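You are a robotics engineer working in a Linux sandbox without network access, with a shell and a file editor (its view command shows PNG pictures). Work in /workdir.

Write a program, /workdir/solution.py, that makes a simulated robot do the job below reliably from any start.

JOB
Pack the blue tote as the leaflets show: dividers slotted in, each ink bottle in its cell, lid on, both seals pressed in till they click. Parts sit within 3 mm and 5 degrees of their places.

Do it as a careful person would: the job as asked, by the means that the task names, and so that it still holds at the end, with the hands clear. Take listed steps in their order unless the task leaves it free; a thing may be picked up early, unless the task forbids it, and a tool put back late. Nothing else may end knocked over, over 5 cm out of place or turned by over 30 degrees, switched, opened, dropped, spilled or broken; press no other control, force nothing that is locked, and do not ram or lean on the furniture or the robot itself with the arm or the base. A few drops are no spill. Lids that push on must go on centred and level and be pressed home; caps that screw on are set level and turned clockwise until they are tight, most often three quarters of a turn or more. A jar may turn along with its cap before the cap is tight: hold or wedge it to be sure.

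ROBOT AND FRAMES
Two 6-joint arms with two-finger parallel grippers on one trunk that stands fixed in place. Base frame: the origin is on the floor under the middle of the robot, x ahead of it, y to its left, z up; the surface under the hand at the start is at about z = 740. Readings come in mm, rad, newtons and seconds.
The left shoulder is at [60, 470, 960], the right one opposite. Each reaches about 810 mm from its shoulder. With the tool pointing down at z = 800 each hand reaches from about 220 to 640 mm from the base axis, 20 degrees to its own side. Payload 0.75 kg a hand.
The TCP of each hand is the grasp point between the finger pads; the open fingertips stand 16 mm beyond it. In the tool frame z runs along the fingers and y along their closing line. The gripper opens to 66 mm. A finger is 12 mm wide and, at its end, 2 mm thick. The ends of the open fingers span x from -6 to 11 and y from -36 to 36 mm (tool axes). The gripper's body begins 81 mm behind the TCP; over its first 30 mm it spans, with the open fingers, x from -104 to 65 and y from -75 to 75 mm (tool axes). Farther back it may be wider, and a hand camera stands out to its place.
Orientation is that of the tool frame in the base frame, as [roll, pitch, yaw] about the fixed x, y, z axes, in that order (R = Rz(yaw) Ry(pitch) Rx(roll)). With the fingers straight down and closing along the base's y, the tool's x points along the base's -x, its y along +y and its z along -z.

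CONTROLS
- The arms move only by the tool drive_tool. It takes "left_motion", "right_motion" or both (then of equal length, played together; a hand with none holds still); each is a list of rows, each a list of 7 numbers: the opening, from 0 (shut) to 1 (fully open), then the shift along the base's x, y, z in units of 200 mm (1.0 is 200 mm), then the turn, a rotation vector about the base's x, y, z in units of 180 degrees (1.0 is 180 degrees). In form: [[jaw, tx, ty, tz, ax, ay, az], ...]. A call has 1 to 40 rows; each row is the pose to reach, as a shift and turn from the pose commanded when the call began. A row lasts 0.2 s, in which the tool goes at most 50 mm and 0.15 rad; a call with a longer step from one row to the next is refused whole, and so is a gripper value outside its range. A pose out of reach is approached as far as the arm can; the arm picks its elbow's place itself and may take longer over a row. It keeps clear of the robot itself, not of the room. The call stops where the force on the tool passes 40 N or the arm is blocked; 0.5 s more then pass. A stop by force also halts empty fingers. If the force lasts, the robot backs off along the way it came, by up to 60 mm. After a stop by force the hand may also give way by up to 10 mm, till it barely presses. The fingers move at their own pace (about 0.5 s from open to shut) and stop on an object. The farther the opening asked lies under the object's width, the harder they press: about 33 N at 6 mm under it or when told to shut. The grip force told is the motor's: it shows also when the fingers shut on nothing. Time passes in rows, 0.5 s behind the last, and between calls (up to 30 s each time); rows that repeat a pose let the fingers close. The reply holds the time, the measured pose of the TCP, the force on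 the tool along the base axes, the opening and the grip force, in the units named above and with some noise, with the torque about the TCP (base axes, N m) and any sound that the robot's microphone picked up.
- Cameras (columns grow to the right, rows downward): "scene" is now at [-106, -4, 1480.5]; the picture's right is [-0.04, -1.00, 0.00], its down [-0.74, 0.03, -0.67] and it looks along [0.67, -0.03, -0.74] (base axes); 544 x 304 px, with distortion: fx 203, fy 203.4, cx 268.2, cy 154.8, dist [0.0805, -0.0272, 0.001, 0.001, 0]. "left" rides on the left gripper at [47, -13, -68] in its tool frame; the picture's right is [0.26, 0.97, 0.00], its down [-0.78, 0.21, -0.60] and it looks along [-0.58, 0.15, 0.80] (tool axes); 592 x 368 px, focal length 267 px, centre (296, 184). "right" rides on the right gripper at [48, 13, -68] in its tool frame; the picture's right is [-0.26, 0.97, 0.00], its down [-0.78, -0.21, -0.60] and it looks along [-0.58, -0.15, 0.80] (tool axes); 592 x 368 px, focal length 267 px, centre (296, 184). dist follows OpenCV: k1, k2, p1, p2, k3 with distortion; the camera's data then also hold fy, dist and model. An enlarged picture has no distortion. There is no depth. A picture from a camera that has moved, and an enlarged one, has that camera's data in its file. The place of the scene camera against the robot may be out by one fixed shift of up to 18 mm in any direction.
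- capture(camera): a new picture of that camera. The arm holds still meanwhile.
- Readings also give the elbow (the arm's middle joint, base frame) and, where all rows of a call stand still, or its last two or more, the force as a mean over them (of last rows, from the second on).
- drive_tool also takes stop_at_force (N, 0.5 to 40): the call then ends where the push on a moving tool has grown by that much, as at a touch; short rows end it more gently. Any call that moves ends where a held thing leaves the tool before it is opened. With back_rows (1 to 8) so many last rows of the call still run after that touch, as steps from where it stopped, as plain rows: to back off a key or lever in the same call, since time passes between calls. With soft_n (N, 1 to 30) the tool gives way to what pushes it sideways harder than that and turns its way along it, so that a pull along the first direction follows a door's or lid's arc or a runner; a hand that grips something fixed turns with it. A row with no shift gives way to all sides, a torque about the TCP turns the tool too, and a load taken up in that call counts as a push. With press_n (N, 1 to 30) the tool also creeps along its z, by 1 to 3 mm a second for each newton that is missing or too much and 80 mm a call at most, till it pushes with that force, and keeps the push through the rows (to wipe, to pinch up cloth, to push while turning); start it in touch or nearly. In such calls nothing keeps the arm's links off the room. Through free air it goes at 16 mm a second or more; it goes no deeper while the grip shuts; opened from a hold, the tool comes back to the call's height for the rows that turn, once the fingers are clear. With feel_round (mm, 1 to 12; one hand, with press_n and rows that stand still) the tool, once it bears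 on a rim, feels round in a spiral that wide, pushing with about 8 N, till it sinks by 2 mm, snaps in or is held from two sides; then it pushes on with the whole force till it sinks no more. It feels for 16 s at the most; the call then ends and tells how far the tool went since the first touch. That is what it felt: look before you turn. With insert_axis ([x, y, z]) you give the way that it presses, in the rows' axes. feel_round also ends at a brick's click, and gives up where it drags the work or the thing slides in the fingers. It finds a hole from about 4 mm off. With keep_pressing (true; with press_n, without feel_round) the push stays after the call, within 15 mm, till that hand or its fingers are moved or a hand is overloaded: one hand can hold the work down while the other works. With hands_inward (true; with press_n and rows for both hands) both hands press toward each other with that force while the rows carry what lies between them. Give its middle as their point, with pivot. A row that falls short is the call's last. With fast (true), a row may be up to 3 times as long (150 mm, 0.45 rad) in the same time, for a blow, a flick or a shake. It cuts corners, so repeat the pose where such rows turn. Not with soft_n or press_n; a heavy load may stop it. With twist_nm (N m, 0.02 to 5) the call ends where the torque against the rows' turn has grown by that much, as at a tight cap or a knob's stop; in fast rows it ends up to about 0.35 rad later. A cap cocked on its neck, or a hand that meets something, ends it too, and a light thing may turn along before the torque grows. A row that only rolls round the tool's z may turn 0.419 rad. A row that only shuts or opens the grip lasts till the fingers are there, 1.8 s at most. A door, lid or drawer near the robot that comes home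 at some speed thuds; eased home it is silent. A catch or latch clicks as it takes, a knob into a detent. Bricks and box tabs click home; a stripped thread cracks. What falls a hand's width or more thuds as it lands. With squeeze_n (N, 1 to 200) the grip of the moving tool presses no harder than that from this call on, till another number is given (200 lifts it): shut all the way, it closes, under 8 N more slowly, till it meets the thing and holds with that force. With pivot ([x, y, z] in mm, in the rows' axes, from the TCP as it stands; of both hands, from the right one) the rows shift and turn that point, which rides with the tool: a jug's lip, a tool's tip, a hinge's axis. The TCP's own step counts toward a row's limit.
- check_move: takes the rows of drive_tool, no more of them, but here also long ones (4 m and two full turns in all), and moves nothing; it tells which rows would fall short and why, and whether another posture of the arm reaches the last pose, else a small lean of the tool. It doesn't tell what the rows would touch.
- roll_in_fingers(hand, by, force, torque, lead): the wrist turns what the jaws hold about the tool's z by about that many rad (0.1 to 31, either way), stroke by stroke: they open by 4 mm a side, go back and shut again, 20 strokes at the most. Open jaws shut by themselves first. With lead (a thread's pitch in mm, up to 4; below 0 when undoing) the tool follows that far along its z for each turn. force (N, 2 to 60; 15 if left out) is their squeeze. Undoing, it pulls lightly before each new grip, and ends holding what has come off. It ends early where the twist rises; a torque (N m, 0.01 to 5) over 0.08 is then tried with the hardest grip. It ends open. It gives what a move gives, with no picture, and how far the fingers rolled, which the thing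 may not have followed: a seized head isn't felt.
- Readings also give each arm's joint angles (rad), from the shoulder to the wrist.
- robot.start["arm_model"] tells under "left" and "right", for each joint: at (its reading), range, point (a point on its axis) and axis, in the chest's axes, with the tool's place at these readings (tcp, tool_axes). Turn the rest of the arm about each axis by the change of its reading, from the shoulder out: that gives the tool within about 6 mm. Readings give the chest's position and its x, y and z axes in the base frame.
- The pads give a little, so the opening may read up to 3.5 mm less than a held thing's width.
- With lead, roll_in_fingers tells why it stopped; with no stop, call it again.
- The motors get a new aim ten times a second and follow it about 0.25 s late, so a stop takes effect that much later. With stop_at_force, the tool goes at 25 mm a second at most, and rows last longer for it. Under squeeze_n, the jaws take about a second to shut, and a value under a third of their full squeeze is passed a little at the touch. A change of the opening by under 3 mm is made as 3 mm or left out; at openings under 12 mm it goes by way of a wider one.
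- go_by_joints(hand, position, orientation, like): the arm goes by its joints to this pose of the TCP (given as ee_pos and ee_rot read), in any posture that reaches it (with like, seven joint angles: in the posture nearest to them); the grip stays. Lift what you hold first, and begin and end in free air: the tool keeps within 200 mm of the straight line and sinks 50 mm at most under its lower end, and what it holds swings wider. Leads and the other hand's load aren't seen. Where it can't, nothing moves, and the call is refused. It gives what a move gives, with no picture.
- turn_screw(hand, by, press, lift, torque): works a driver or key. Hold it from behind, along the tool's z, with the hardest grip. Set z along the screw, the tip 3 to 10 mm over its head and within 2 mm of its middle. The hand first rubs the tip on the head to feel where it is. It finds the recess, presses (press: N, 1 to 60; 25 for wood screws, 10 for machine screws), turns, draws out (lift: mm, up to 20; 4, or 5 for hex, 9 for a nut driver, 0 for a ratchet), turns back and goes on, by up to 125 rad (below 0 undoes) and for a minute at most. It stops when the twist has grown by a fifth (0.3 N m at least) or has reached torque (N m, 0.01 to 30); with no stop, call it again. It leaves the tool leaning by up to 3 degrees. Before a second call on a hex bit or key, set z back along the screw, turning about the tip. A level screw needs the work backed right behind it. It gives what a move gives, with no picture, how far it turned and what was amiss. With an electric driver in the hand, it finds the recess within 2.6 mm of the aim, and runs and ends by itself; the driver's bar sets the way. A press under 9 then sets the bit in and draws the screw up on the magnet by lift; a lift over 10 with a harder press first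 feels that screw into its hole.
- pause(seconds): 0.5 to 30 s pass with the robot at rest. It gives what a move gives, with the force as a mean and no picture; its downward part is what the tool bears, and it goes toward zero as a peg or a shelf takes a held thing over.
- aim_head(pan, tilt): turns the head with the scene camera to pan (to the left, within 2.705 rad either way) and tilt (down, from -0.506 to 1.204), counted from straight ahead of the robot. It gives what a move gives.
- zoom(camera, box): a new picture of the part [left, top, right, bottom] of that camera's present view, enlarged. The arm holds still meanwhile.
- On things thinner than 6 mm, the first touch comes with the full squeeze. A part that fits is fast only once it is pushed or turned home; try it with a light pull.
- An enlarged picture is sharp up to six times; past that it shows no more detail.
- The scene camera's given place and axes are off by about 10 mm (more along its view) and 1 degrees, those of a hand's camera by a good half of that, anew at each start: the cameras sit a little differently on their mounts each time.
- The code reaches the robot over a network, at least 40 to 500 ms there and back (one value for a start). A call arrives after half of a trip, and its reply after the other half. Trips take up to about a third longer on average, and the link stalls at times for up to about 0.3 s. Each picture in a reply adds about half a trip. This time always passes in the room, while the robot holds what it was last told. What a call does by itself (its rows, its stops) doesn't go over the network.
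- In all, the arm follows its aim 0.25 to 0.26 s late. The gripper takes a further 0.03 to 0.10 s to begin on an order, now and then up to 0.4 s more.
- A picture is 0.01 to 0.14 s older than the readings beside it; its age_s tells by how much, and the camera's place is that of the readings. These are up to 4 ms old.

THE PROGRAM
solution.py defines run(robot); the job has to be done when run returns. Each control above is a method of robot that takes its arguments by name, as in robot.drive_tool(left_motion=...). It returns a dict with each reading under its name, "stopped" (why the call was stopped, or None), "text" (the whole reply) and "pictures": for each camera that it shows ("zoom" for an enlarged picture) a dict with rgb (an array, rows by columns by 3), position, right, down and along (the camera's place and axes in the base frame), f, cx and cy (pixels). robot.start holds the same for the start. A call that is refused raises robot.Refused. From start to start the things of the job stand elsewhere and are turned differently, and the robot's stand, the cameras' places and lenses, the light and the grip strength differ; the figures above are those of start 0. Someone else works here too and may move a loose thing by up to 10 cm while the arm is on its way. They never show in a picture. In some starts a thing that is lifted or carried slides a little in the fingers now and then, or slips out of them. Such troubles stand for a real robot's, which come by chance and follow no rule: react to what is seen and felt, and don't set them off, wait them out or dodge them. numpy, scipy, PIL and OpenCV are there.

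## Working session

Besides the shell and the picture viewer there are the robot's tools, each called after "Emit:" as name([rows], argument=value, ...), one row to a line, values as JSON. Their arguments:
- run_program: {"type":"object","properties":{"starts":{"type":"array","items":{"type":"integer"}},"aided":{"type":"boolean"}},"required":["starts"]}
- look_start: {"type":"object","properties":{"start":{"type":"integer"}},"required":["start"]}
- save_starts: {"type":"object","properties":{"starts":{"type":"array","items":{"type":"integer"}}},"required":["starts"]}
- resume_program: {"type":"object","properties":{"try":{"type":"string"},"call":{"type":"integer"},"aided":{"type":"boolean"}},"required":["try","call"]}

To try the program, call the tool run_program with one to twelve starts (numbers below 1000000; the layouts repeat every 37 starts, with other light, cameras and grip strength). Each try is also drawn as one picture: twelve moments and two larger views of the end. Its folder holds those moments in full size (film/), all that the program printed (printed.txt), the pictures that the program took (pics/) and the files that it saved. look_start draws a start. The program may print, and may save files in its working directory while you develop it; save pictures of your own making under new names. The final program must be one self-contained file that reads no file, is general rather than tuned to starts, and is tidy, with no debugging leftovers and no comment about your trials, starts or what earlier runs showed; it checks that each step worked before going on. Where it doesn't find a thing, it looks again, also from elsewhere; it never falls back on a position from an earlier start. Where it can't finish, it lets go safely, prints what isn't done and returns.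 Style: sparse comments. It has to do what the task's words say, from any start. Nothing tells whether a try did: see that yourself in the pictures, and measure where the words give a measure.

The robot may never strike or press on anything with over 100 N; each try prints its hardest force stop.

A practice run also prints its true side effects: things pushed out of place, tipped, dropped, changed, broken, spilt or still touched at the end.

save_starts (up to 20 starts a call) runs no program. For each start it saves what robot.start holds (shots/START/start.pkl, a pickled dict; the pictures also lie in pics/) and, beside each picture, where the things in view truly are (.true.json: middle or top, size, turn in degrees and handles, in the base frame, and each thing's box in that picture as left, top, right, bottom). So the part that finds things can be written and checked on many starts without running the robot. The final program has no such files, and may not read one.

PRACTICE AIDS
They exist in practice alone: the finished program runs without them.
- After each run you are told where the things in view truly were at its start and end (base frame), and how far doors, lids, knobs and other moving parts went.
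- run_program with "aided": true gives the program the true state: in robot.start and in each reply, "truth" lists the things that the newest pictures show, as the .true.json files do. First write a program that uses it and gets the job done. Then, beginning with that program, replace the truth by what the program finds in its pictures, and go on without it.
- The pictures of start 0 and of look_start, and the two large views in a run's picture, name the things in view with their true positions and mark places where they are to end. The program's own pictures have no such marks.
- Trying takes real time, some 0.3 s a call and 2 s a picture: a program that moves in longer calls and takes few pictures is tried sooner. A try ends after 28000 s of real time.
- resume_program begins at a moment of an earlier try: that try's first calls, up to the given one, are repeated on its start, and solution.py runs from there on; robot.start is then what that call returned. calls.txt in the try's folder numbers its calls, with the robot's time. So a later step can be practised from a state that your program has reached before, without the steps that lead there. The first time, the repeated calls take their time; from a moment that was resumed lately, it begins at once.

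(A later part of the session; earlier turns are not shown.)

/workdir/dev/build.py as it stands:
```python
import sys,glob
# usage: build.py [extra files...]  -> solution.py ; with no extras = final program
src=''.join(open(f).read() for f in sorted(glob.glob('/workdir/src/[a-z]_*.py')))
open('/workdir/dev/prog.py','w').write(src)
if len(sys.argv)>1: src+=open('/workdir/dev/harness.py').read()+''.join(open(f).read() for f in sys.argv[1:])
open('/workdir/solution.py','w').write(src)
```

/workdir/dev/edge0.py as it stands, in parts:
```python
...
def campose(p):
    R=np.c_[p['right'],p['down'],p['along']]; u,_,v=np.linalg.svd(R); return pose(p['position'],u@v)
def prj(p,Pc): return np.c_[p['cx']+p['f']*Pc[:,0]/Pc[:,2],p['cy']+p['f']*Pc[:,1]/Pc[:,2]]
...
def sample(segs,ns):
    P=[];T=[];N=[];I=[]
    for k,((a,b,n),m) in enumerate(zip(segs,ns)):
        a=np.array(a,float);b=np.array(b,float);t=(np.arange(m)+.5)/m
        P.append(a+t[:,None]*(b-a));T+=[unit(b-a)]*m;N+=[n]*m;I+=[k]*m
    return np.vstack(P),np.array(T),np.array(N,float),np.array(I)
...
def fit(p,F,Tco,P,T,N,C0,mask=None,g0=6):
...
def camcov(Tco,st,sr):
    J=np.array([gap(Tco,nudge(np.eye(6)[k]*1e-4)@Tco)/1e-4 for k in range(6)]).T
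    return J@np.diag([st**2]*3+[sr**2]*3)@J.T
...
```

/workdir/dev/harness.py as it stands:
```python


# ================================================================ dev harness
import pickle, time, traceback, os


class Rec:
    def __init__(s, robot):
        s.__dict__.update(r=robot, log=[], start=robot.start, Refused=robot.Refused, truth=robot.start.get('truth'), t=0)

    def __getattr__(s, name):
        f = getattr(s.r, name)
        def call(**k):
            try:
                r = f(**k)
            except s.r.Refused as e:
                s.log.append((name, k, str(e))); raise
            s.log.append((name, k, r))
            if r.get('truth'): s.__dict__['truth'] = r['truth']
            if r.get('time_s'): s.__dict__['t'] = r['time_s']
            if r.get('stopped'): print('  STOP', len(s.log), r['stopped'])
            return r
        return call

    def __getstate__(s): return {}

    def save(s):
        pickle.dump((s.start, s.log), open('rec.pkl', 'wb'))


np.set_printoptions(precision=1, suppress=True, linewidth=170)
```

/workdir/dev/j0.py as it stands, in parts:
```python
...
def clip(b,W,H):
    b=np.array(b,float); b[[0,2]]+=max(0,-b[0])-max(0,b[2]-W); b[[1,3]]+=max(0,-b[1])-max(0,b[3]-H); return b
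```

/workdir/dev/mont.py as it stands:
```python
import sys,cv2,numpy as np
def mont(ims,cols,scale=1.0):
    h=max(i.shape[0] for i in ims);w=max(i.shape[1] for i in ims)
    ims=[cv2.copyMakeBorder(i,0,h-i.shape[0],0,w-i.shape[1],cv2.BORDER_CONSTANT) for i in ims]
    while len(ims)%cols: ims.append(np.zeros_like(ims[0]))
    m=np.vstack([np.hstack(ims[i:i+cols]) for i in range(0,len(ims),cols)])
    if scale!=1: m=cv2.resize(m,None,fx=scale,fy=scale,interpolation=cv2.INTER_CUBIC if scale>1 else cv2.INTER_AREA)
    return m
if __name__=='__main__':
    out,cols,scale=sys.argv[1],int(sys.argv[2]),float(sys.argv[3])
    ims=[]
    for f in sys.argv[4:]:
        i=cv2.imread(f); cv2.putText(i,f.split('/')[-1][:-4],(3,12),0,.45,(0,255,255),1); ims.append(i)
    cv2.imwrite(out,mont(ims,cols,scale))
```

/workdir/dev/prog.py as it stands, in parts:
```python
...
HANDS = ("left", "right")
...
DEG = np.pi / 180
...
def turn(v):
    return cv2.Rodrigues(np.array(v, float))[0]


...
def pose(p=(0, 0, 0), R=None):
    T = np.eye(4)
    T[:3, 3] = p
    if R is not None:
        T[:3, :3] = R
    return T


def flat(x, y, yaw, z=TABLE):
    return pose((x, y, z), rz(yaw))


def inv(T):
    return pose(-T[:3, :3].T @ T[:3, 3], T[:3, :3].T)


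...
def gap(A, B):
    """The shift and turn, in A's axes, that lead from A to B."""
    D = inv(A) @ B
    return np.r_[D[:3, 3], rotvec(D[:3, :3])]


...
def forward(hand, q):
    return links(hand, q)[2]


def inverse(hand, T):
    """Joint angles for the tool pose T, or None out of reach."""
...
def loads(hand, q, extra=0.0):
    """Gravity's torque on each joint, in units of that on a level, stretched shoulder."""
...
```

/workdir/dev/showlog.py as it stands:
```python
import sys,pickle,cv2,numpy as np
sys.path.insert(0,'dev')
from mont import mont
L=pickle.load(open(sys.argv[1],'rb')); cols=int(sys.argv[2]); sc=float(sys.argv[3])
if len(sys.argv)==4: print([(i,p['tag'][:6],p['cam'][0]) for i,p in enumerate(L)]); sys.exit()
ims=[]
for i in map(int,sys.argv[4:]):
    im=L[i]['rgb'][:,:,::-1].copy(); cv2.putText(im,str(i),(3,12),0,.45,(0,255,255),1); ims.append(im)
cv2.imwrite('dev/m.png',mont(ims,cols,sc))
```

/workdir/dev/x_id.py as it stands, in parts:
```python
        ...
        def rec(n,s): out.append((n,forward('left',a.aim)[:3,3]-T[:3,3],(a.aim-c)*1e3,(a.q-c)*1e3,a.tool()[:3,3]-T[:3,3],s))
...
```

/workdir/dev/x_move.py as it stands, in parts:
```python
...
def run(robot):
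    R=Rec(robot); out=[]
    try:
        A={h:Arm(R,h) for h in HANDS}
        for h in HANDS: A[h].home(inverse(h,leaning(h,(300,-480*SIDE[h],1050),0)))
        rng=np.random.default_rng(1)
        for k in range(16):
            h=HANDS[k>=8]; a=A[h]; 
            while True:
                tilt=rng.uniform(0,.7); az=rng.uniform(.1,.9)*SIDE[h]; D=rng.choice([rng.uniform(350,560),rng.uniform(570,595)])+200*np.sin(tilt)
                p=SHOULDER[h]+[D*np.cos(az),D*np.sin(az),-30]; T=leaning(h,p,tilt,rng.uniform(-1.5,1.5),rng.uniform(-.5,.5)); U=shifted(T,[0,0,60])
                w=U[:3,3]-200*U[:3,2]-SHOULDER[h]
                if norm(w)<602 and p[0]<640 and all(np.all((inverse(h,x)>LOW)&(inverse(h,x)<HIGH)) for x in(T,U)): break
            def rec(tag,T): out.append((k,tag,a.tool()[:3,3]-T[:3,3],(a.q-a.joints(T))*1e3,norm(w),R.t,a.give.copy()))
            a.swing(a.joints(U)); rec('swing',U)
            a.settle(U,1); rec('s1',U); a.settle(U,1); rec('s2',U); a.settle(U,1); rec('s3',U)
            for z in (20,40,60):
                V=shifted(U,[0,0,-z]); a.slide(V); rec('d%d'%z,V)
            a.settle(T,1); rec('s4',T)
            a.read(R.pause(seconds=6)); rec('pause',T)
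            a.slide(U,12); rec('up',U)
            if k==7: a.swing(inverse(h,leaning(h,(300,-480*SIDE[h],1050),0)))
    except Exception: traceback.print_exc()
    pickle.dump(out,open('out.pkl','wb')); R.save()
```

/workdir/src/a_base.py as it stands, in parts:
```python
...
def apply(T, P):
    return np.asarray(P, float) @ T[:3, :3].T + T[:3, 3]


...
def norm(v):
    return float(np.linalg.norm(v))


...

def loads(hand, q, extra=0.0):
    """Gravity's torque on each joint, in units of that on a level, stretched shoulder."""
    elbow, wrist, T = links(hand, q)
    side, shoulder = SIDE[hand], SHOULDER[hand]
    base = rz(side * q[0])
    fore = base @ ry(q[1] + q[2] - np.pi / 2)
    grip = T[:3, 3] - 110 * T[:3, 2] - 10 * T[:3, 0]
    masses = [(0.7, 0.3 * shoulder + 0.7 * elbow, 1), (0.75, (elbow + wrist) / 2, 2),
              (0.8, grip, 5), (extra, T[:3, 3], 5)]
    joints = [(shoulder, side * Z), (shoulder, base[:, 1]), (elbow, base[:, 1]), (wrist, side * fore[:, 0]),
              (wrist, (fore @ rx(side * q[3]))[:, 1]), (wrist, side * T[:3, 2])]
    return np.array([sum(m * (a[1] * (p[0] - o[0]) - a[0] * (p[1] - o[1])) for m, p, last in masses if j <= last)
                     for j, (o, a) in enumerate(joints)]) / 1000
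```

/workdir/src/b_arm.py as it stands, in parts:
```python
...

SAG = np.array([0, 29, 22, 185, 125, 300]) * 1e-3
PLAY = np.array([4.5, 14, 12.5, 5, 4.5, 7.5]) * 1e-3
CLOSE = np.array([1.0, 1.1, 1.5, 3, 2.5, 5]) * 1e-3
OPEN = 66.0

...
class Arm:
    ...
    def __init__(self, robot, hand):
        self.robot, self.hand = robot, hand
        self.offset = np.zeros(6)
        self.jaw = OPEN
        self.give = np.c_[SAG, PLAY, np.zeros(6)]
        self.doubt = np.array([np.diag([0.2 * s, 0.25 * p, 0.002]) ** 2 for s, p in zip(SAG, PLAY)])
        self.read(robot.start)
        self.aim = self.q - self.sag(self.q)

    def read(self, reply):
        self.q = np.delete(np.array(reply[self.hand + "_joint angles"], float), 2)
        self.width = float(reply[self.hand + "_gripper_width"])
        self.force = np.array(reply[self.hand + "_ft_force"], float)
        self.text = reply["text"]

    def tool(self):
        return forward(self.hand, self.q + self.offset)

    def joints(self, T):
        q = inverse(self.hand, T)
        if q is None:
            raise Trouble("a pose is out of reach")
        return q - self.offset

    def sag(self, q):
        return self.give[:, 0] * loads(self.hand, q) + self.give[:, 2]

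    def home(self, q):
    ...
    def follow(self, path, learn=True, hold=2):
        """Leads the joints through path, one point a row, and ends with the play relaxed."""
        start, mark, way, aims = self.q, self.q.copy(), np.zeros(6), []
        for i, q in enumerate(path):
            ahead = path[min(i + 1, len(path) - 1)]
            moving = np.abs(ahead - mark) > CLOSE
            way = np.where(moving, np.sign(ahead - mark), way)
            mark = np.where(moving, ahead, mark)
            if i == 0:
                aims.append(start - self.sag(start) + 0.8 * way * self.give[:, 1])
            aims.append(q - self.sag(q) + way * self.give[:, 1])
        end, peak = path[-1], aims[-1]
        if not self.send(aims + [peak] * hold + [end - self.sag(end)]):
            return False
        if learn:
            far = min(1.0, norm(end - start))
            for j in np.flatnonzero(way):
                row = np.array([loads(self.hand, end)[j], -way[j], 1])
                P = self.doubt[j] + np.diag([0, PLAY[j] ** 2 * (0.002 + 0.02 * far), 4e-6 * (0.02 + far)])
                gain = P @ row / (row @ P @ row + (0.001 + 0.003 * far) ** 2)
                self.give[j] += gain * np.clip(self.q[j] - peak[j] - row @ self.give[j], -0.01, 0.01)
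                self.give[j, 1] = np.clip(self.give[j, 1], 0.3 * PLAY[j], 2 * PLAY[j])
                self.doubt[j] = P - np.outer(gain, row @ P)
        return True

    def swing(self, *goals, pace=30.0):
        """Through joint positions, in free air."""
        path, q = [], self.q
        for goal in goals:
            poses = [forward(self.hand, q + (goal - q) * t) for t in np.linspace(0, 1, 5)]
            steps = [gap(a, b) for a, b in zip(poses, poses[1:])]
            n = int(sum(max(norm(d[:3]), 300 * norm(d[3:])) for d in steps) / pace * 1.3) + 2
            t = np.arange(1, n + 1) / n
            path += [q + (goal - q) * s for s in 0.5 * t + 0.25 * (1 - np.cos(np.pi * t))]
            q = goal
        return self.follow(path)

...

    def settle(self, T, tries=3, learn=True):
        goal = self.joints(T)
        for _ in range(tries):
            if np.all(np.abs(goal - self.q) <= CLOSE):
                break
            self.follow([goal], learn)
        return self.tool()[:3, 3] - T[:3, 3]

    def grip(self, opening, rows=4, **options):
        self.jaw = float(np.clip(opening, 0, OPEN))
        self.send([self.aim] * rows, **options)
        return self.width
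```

View /workdir/dev/m.png

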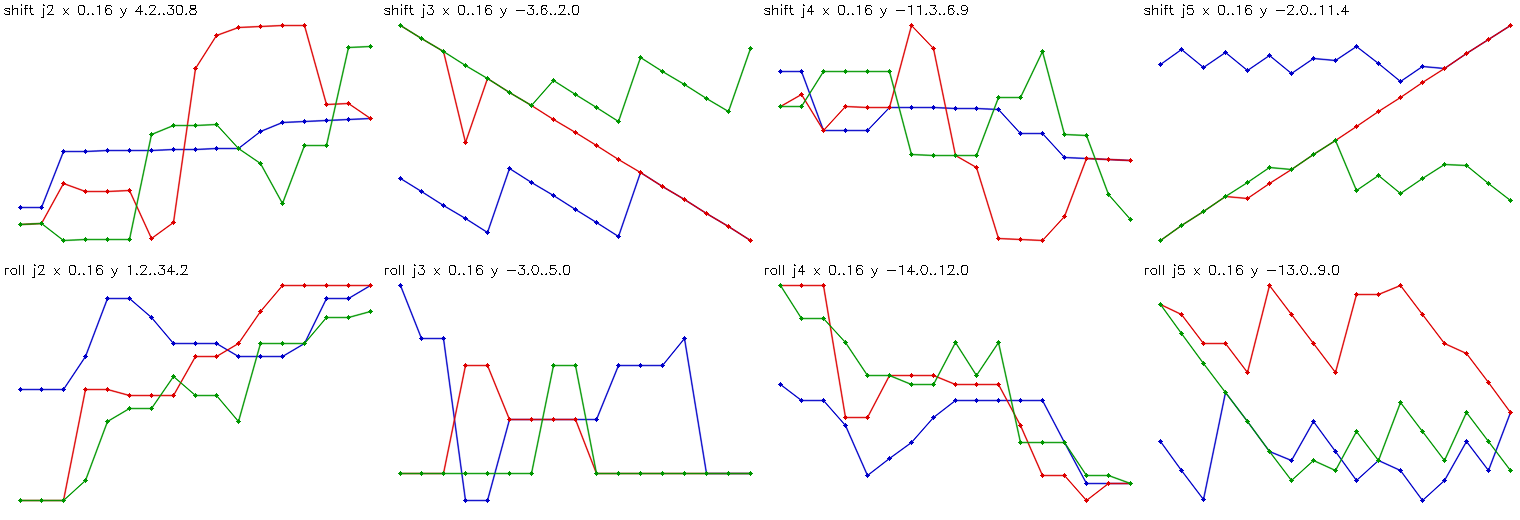

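```bash
cd /workdir
cat > dev/t.py <<'E'
import pickle,sys,numpy as np,glob
sys.path.insert(0,'dev'); from prog import *
np.set_printoptions(precision=1,suppress=True,linewidth=190)
def jac(h,q):
    T=forward(h,q); return np.array([gap(T,forward(h,q+1e-5*e))/1e-5 for e in np.eye(6)]).T
D=[]
for f in glob.glob('runs/010*/rec.pkl'):
  st,log=pickle.load(open(f,'rb')); C={}; qp={}
  for i,(n,k,r) in enumerate(log):
    if n=='go_by_joints': h=k['hand']; C[h]=pose(k['position'],Rotation.from_euler('xyz',k['orientation']).as_matrix())
    if n=='drive_tool':
        h='left' if 'left_motion' in k else 'right'; Q=[]
        for row in k[h+'_motion']:
            T=pose(C[h][:3,3]+200*np.array(row[1:4]),turn(np.pi*np.array(row[4:]))@C[h][:3,:3]); Q.append(inverse(h,T))
        C[h]=T; q=np.delete(r[h+'_joint angles'],2)
        if len(Q)>5: D.append((h,q,Q[-2],np.sign(Q[-2]-Q[-1]),np.abs(q-qp[h]),f))
    for hh in HANDS: qp[hh]=np.delete(r[hh+'_joint angles'],2)
for s in (1,3,6):
    for h,q0,q1,qr,*_ in pickle.load(open(f'runs/008_start{s}/jl.pkl','rb')): D.append((h,qr,q1,np.sign(q1-q0),np.abs(q1-q0)*.6,'8'))
for sel in ('010','8'):
  for k in range(6):
    A=[];b=[];w=[]
    for h,q,c,s,m,f in D:
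        if m[k]>.02 and (f=='8')==(sel=='8'):
            L=loads(h,q)[k]; A.append([L,-s[k],-s[k]*abs(L),1]); b.append((q[k]-c[k])*1e3); w.append(np.sqrt(1+((np.linalg.inv(jac(h,q))[k]*([.6]*3+[.002]*3))**2).sum()*1e6))
    A=np.array(A);b=np.array(b);w=np.array(w); 
    for cols in ([0,1,2,3],[0,1]):
        B=A[:,cols]/w[:,None]; x=np.linalg.solve(B.T@B+np.eye(len(cols))*1e-7,B.T@(b/w)); r=A[:,cols]@x-b; print(sel,k,len(b),x,'res %.1f norm %.2f'%(r.std(),(r/w).std()),end=' | ')
    print('L',(np.abs(A[:,0]).mean()).round(3),'w',w.mean().round(1))
E
python dev/t.py
```

```text
010 0 32 [0.  4.3 0.  0.7] res 2.2 norm 1.02 | 010 0 32 [0.  4.4] res 2.2 norm 1.01 | L 0.0 w 2.0
010 1 106 [23.8  4.7  9.3  4.3] res 3.5 norm 1.08 | 010 1 106 [30.4 10.4] res 3.7 norm 1.16 | L 0.647 w 3.1
010 2 161 [ 71.3 -16.9  65.3 -17.6] res 5.4 norm 1.09 | 010 2 161 [24.5  7.3] res 5.6 norm 1.10 | L 0.366 w 5.0
010 3 42 [137.7   1.5 105.9  -0.8] res 2.7 norm 0.89 | 010 3 42 [94.9  2.6] res 2.8 norm 0.91 | L 0.008 w 3.0
010 4 160 [61.7  2.9 21.3  0.5] res 3.8 norm 0.82 | 010 4 160 [79.2  3.4] res 3.8 norm 0.82 | L 0.027 w 4.2
010 5 54 [-742.3    4.9 -633.8    0.9] res 3.5 norm 0.93 | 010 5 54 [-457.1    4.2] res 3.7 norm 0.95 | L 0.002 w 3.8
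8 0 129 [0.  2.8 0.  0. ] res 3.9 norm 1.57 | 8 0 129 [0.  2.8] res 3.9 norm 1.58 | L 0.0 w 2.1
8 1 148 [28.  10.3  5.2  0.6] res 4.5 norm 1.39 | 8 1 148 [28.4 13.7] res 4.6 norm 1.42 | L 0.651 w 3.1
8 2 149 [9.1 9.8 4.7 3.4] res 7.5 norm 1.48 | 8 2 149 [18.8 11.5] res 7.5 norm 1.48 | L 0.357 w 5.1
8 3 131 [144.2   3.5  78.1  -0.1] res 5.5 norm 1.21 | 8 3 131 [174.    4.4] res 5.6 norm 1.25 | L 0.014 w 4.1
8 4 148 [127.    2.8  68.3   0.3] res 5.5 norm 1.33 | 8 4 148 [148.2   4.2] res 5.5 norm 1.35 | L 0.023 w 4.3
8 5 137 [ 118.9    7.7 -226.3   -1.4] res 6.5 norm 1.08 | 8 5 137 [12.8  7.2] res 6.5 norm 1.09 | L 0.001 w 5.0
```

```bash
cd /workdir; python - <<'E'
s=open('src/b_arm.py').read()
s=s.replace('''SAG = np.array([0, 29, 22, 185, 125, 300]) * 1e-3
PLAY = np.array([4.5, 14, 12.5, 5, 4.5, 7.5]) * 1e-3
CLOSE = np.array([1.0, 1.1, 1.5, 3, 2.5, 5]) * 1e-3
''','''SAG = np.array([0, 30, 24, 110, 90, 0]) * 1e-3
PLAY = np.array([4.4, 10.8, 7.5, 2.8, 3.4, 4.5]) * 1e-3
CLOSE = np.array([0.8, 1.0, 1.5, 2.5, 2.5, 4]) * 1e-3
WANDER = np.array([0.6] * 3 + [0.002] * 3)
''')
s=s.replace('''        self.jaw = OPEN
''','''        self.jaw, self.load = OPEN, 0.0
''')
s=s.replace("loads(self.hand, q) + self.give[:, 2]\n","loads(self.hand, q, self.load) + self.give[:, 2]\n")
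a=s.index('        if learn:\n'); b=s.index('    def swing')
s=s[:a]+'''        if learn:
            noise = 1e-6 + ((np.linalg.pinv(jacobian(self.hand, end)) * WANDER) ** 2).sum(1)
            for j in np.flatnonzero(np.abs(end - start) > 0.015):
                row = np.array([loads(self.hand, end, self.load)[j], -way[j], 1])
                P = self.doubt[j] + np.diag([0, 0.03 * PLAY[j], 2e-4]) ** 2
                gain = P @ row / (row @ P @ row + noise[j])
                self.give[j] += gain * np.clip(self.q[j] - peak[j] - row @ self.give[j], -0.008, 0.008)
                self.doubt[j] = P - np.outer(gain, row @ P)
        return True

'''+s[b:]
a=s.index('    def settle'); b=s.index('    def grip')
s=s[:a]+'''    def settle(self, T, within=0.7, tries=6, point=(0, 0, 0), learn=True):
        """Corrects till the given point of the tool is where T has it; height counts half."""
        goal, extra = self.joints(T), np.zeros(6)
        for i in range(tries + 1):
            miss = apply(self.tool(), point) - apply(T, point)
            if i == tries or norm(miss * [1, 1, 0.5]) < within * (1 + 0.1 * i) and norm(gap(T, self.tool())[3:]) < 0.015:
                return miss
            self.follow([goal + extra], learn, hold=1)
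            extra += 0.25 * (goal - self.q)

'''+s[b:]
open('src/b_arm.py','w').write(s)
s=open('src/a_base.py').read()
s=s.replace('''def loads(''','''def jacobian(hand, q):
    """How the tool shifts and turns, in its own axes, with each joint."""
    T = forward(hand, q)
    return np.array([gap(T, forward(hand, q + 1e-5 * e)) / 1e-5 for e in np.eye(6)]).T


def loads(''')
open('src/a_base.py','w').write(s)
s=open('dev/x_move.py').read()
s=s.replace("a.settle(U,1); rec('s1',U); a.settle(U,1); rec('s2',U); a.settle(U,1); rec('s3',U)","n=len(R.log); a.settle(U); rec('s',U); print(len(R.log)-n,end=' ')").replace("a.settle(T,1)","a.settle(T)")
open('dev/x_move.py','w').write(s)
E
python dev/build.py dev/x_move.py
```

```text
(no output)
```

Emit:
run_program(starts=[6])

```text
start 6: the program ran to its end; ended at 478 s after 169 calls; force stops 0; side effects: none; picture: runs/015_start6/film.png
truly, at the start (base frame, mm): blue tote middle [528.0, -9.0, 783.0], turned 91.0 degrees; long divider middle [355.0, -8.0, 774.0], turned -92.0 degrees; short divider middle [322.0, 72.0, 774.0], turned -92.0 degrees; short divider middle [315.0, -84.0, 774.0], turned -92.0 degrees; short divider middle [286.0, 73.0, 774.0], turned -92.0 degrees; red ink bottle middle [592.0, 208.0, 776.0], turned -50.0 degrees; black ink bottle middle [421.0, 236.0, 776.0], turned 96.0 degrees; yellow ink bottle middle [510.0, 196.0, 776.0], turned -90.0 degrees; green ink bottle middle [597.0, 303.0, 776.0], turned -153.0 degrees; green ink bottle middle [595.0, 400.0, 776.0], turned 83.0 degrees; yellow ink bottle middle [503.0, 443.0, 776.0], turned -77.0 degrees; black ink bottle middle [340.0, 218.0, 776.0], turned -90.0 degrees; red ink bottle middle [366.0, 316.0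, 776.0], turned -66.0 degrees; grey tote lid middle [445.0, -360.0, 757.0], turned 177.0 degrees; orange seal middle [430.0, -249.0, 749.0], turned 25.0 degrees; orange seal middle [517.0, -226.0, 749.0], turned -173.0 degrees
truly, at the end (base frame, mm): blue tote middle [528.0, -9.0, 783.0], turned 91.0 degrees; long divider middle [355.0, -8.0, 774.0], turned -92.0 degrees; short divider middle [322.0, 72.0, 774.0], turned -92.0 degrees; short divider middle [315.0, -84.0, 774.0], turned -92.0 degrees; short divider middle [286.0, 73.0, 774.0], turned -92.0 degrees; red ink bottle middle [592.0, 208.0, 776.0], turned -50.0 degrees; black ink bottle middle [421.0, 236.0, 776.0], turned 96.0 degrees; yellow ink bottle middle [510.0, 196.0, 776.0], turned -90.0 degrees; green ink bottle middle [597.0, 303.0, 776.0], turned -153.0 degrees; green ink bottle middle [595.0, 400.0, 776.0], turned 83.0 degrees; yellow ink bottle middle [503.0, 443.0, 776.0], turned -77.0 degrees; black ink bottle middle [340.0, 218.0, 776.0], turned -90.0 degrees; red ink bottle middle [366.0, 316.0, 776.0], turned -66.0 degrees; grey tote lid middle [445.0, -360.0, 757.0], turned 177.0 degrees; orange seal middle [430.0, -249.0, 749.0], turned 25.0 degrees; orange seal middle [517.0, -226.0, 749.0], turned -173.0 degrees
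1 6 2 3 3 1 2 1 1 6 1 2 2 1 5 0
```

```bash
cd /workdir; cat > dev/t.py <<'E'
import pickle,sys,numpy as np,glob
np.set_printoptions(precision=1,suppress=True,linewidth=170)
O=sum([pickle.load(open(f,'rb')) for f in glob.glob(f'runs/{sys.argv[1]}*/out.pkl')],[])
for far in(0,1):
 for tag in dict.fromkeys(o[1] for o in O):
    e=np.array([o[2] for o in O if o[1]==tag and (o[4]>575)==far])
    print(far,len(e),tag.ljust(6),'rms',np.sqrt((e**2).mean(0)),'max',np.abs(e).max(0))
print(O[-1][6].T*1e3,[round(o[4]) for o in O if o[1]=='up'])
E
python dev/t.py 015
```

```text
0 14 swing  rms [0.7 0.8 1.3] max [1.1 1.4 3.1]
0 14 s      rms [0.4 0.4 0.6] max [1.1 0.7 1.3]
0 14 d20    rms [0.5 0.7 1. ] max [1.1 1.4 3. ]
0 14 d40    rms [0.8 0.5 0.9] max [1.5 1.  2.3]
0 14 d60    rms [0.8 0.7 1.2] max [1.6 1.8 3.5]
0 14 s4     rms [0.4 0.3 0.7] max [1.1 0.9 1.3]
0 14 pause  rms [0.4 0.4 0.7] max [0.9 1.1 1.5]
0 14 up     rms [0.6 0.8 0.9] max [1.2 1.8 2.1]
1 2 swing  rms [1.1 0.2 4. ] max [1.3 0.3 5.2]
1 2 s      rms [0.3 0.6 2.3] max [0.3 0.6 3.3]
1 2 d20    rms [0.6 0.8 1.1] max [0.6 0.9 1.4]
1 2 d40    rms [0.7 0.3 2.5] max [0.8 0.4 3.3]
1 2 d60    rms [0.5 0.8 2.5] max [0.6 1.1 3.5]
1 2 s4     rms [0.5 0.3 0.3] max [0.7 0.4 0.3]
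1 2 pause  rms [0.4 0.2 0.3] max [0.5 0.3 0.4]
1 2 up     rms [0.1 0.8 6.3] max [0.2 1.  6.4]
[[  0.   28.1  24.7 107.9  89.8   0. ]
 [  4.1  11.6   7.8   2.4   2.8   4.9]
 [  0.4   0.6   0.8  -0.7   1.    0.7]] [442, 420, 492, 498, 441, 442, 454, 536, 498, 598, 468, 600, 422, 502, 570, 417]
```

```bash
cd /workdir; ls runs/005_start1/pics | grep png | tr '\n' ' '; python dev/showlog.py runs/008_start3/log.pkl 1 1; python dev/mont.py dev/m.png 3 1 $(ls runs/005_start1/pics/*zoom*.png | head -12)
```

```text
000_left.png 000_right.png 000_scene.png 002_scene.png 003_zoom.png 004_zoom.png 005_zoom.png 006_zoom.png 007_zoom.png 008_zoom.png [(0, '', 's'), (1, 'scene', 's'), (2, 'scene', 's'), (3, 'scene', 's'), (4, 'scene', 's'), (5, 'tote', 'r'), (6, 'tote', 'r'), (7, 'tote', 'r'), (8, 'tote', 'r'), (9, 'tote', 'r'), (10, 'tote', 'r'), (11, 'tote', 'r'), (12, 'tote', 'r'), (13, 'tote', 'r'), (14, 'tote', 'r'), (15, 'tote', 'r'), (16, 'tote', 'r'), (17, 'tote', 'r'), (18, 'tote', 'r'), (19, 'tote', 'r'), (20, 'tote', 'r'), (21, 'grey t', 'r'), (22, 'grey t', 'r'), (23, 'orange', 'r'), (24, 'orange', 'r'), (25, 'orange', 'r'), (26, 'orange', 'r'), (27, 'orange', 'r'), (28, 'orange', 'r'), (29, 'orange', 'r'), (30, 'orange', 'r'), (31, 'short ', 'r'), (32, 'short ', 'r'), (33, 'short ', 'r'), (34, 'fing', 'r'), (35, 'fingz', 'r'), (36, 'fing', 'r'), (37, 'fingz', 'r'), (38, 'fing', 'r'), (39, 'fingz', 'r'), (40, 'fing', 'r'), (41, 'fingz', 'r'), (42, 'tote', 'l'), (43, 'tote', 'l'), (44, 'tote', 'l'), (45, 'tote', 'l'), (46, 'tote', 'l'), (47, 'tote', 'l'), (48, 'tote', 'l'), (49, 'tote', 'l'), (50, 'tote', 'l'), (51, 'tote', 'l'), (52, 'tote', 'l'), (53, 'tote', 'l'), (54, 'tote', 'l'), (55, 'tote', 'l'), (56, 'tote', 'l'), (57, 'tote', 'l'), (58, 'fing', 'l'), (59, 'fingz',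 'l'), (60, 'fing', 'l'), (61, 'fingz', 'l'), (62, 'fing', 'l'), (63, 'fingz', 'l'), (64, 'fing', 'l'), (65, 'fingz', 'l')]
```

View /workdir/dev/m.png

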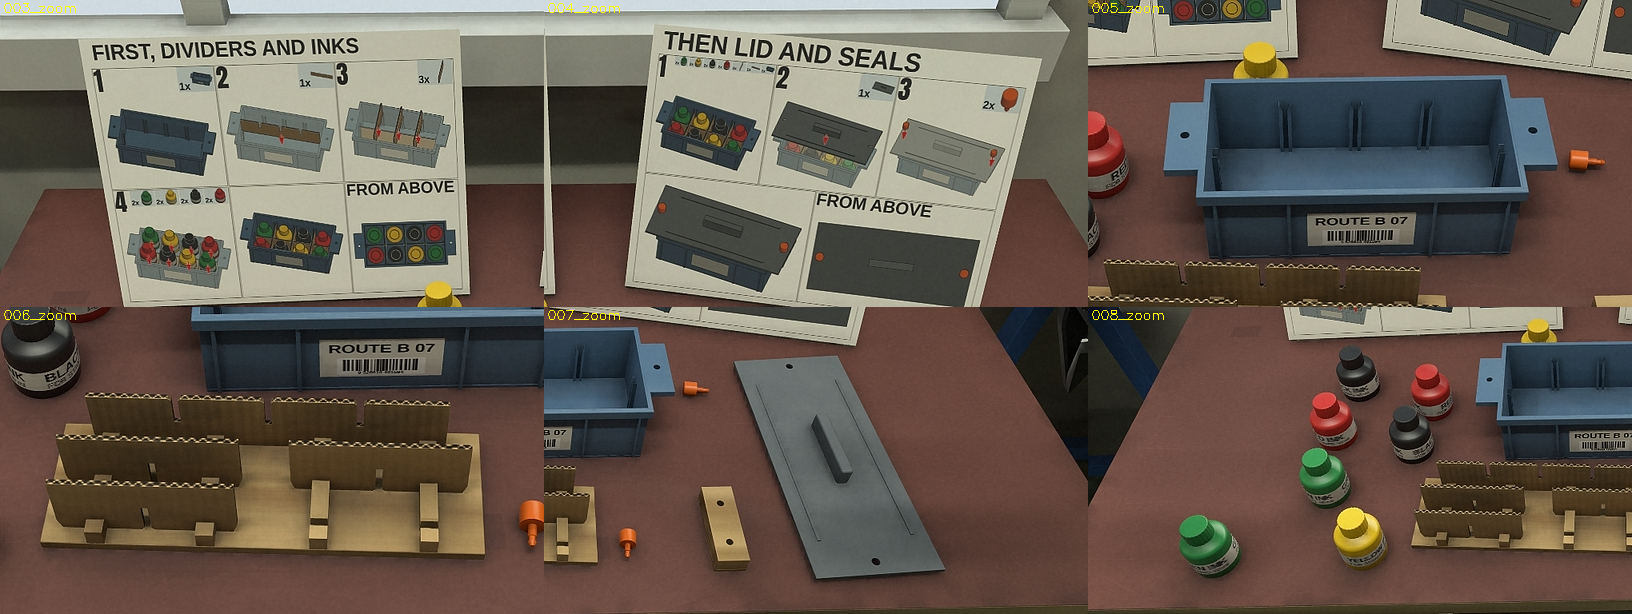

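```bash
cd /workdir; cat > dev/colstat.py <<'E'
import glob,sys; sys.path.insert(0,'dev')
from edge0 import *
segs=[]
for s in(1,-1):
    segs+=[((-134,70*s,86),(134,70*s,86),(0,-s,0)),((-128,64*s,86),(128,64*s,86),(0,s,0)),((128*s,-64,86),(128*s,64,86),(s,0,0)),((162*s,-40,86),(162*s,40,86),(-s,0,0))]
    for t in(1,-1): segs+=[((136*s,40*t,86),(162*s,40*t,86),(0,-t,0)),((134*s,42*t,86),(134*s,70*t,86),(-s,0,0))]
P,T,N,I=sample(segs,[max(3,int(norm(np.subtract(a,b))/6)) for a,b,_ in segs])
OUT=[]
for f in sorted(glob.glob('runs/009*/log.pkl')):
    L=pickle.load(open(f,'rb')); tr={}
    for p in L:
        for t in p['truth']: tr[(t['name'],tuple(t['centre']))]=t
    tr=list(tr.values()); t=[t for t in tr if t['name']=='blue tote'][0]; To=flat(*t['centre'][:2],t['yaw']*DEG)
    p=L[1] if t['centre'][1]>-60 else L[2]; I_=p['rgb'].astype(np.float32); F=2*I_[...,2]-I_[...,0]
    Tco=inv(campose(p))@To; Tco,uv,n,good,ok=fit(p,F,Tco,P,T,N,camcov(Tco,14,.018)); C=To@inv(Tco)
    def col(X):
        for p in L[1:3]:
            u,v=prj(p,apply(inv(C),[X]))[0]
            if 3<u<540 and 3<v<300: return p['rgb'][int(v)-1:int(v)+1,int(u)-1:int(u)+1].reshape(-1,3).mean(0)
    S=[]
    for t in tr:
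        c=np.array(t['centre']); O=flat(c[0],c[1],t['yaw']*DEG); nm=t['name'].split()[0]
        if 'bottle' in t['name']: S+=[(nm,col(c+d)) for d in([0,0,37],[-20,0,17],[-14,0,29],[0,20,15],[0,-20,15])]
        if nm=='grey': S+=[(nm,col(apply(O,d))) for d in([100,30,12],[-100,30,12],[100,-30,12],[-100,-30,12],[0,50,12],[0,-50,12])]
        if nm=='orange': S+=[(nm,col(c+[0,0,3]))]
        if nm=='blue': S+=[(nm,col(apply(O,d))) for d in([145,25,86],[-145,-25,86],[30,64,60],[30,-64,60],[100,64,40],[-100,-64,40])]
        if nm in('long','short'): S+=[('card',col(apply(O,d))) for d in([30,0,50],[-30,0,50])]
    tab=[col([x,y,740]) for x in range(300,700,20) for y in range(-500,500,20)]; tab=np.array([t for t in tab if t is not None]); m=np.median(tab,0)
    S+=[('table',t) for t in tab[::7] if abs(np.log(t[0]/t[1])-np.log(m[0]/m[1]))<.2 and abs(np.log(t[2]/t[1])-np.log(m[2]/m[1]))<.15]
    print(f[9:17],good.sum(),ok.sum(),m,np.log(m[0]/m[1]).round(2),np.log(m[2]/m[1]).round(2),gap(campose(L[1]),C)*[1,1,1,57,57,57])
    OUT.append((f,C,tr,m,S))
pickle.dump(OUT,open('dev/colstat.pkl','wb'))
im=np.full((600,1500,3),255,np.uint8)
COL={'red':(0,0,255),'black':(0,0,0),'yellow':(0,200,200),'green':(0,160,0),'blue':(255,0,0),'orange':(0,128,255),'grey':(150,150,150),'card':(40,90,140),'table':(200,0,200)}
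for f,C,tr,m,S in OUT:
    for nm,c in S:
        if c is None: continue
        l=np.log((c+6)/(m+6)); a,b=l[0]-l[1],l[2]-l[1]
        cv2.circle(im,(int(450+a*220),int(200-b*220)),2,COL[nm],-1); cv2.circle(im,(int(1200+a*220),int(300-l.mean()*220)),2,COL[nm],-1)
for k in np.arange(-2,1.1,.5):
    cv2.putText(im,str(k),(int(450+k*220),595),0,.4,0); cv2.putText(im,str(k),(0,int(200-k*220)),0,.4,0); cv2.putText(im,str(k),(int(1200+k*220),595),0,.4,0); cv2.putText(im,str(k),(1470,int(300-k*220)),0,.4,0)
cv2.imwrite('dev/m.png',im)
E
python dev/colstat.py
```

```text
start39/ 272 272 [103.62  89.88  85.75] 0.14 -0.05 [-0.36  6.37 17.15  0.92  0.68 -0.56]
start42/ 272 272 [106.    82.    74.25] 0.26 -0.1 [ 6.12  1.95 -3.79 -0.81  1.11 -0.03]
start46/ 272 272 [128.25  95.75  82.75] 0.29 -0.15 [ -8.2  -14.04   7.11   0.03   0.55  -0.66]
start47/ 272 272 [114.5   90.25  84.88] 0.24 -0.06 [-13.95   3.77  -0.12  -0.38  -0.67  -0.63]
start48/ 270 272 [95.75 73.75 68.  ] 0.26 -0.08 [-11.6   11.76   0.81   0.02   0.01   1.11]
start50/ 272 272 [124.62  92.75  84.88] 0.3 -0.09 [ -9.38   5.99 -15.48   0.27   0.26   0.21]
start52/ 272 272 [121.5   87.75  77.75] 0.33 -0.12 [ 3.9  17.92 -1.43 -0.08  0.07 -0.42]
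start61/ 272 272 [108.38  78.75  72.25] 0.32 -0.09 [ 8.98  5.93 18.99  0.23 -0.35  0.2 ]
start65/ 272 272 [105.25  84.88  84.75] 0.22 -0.0 [-13.23  -5.41   3.9    0.4   -0.22   0.54]
start67/ 269 272 [74.25 57.25 49.75] 0.26 -0.14 [-4.09 -4.11 12.74  0.38 -0.61 -0.02]
start71/ 250 272 [106.5   78.12  70.25] 0.31 -0.11 [ -0.33 -14.43   8.73  -0.14   0.81   0.03]
start73/ 271 272 [104.5  72.   71.5] 0.37 -0.01 [ 4.79  3.9  -8.27 -0.48  0.54  0.06]
```

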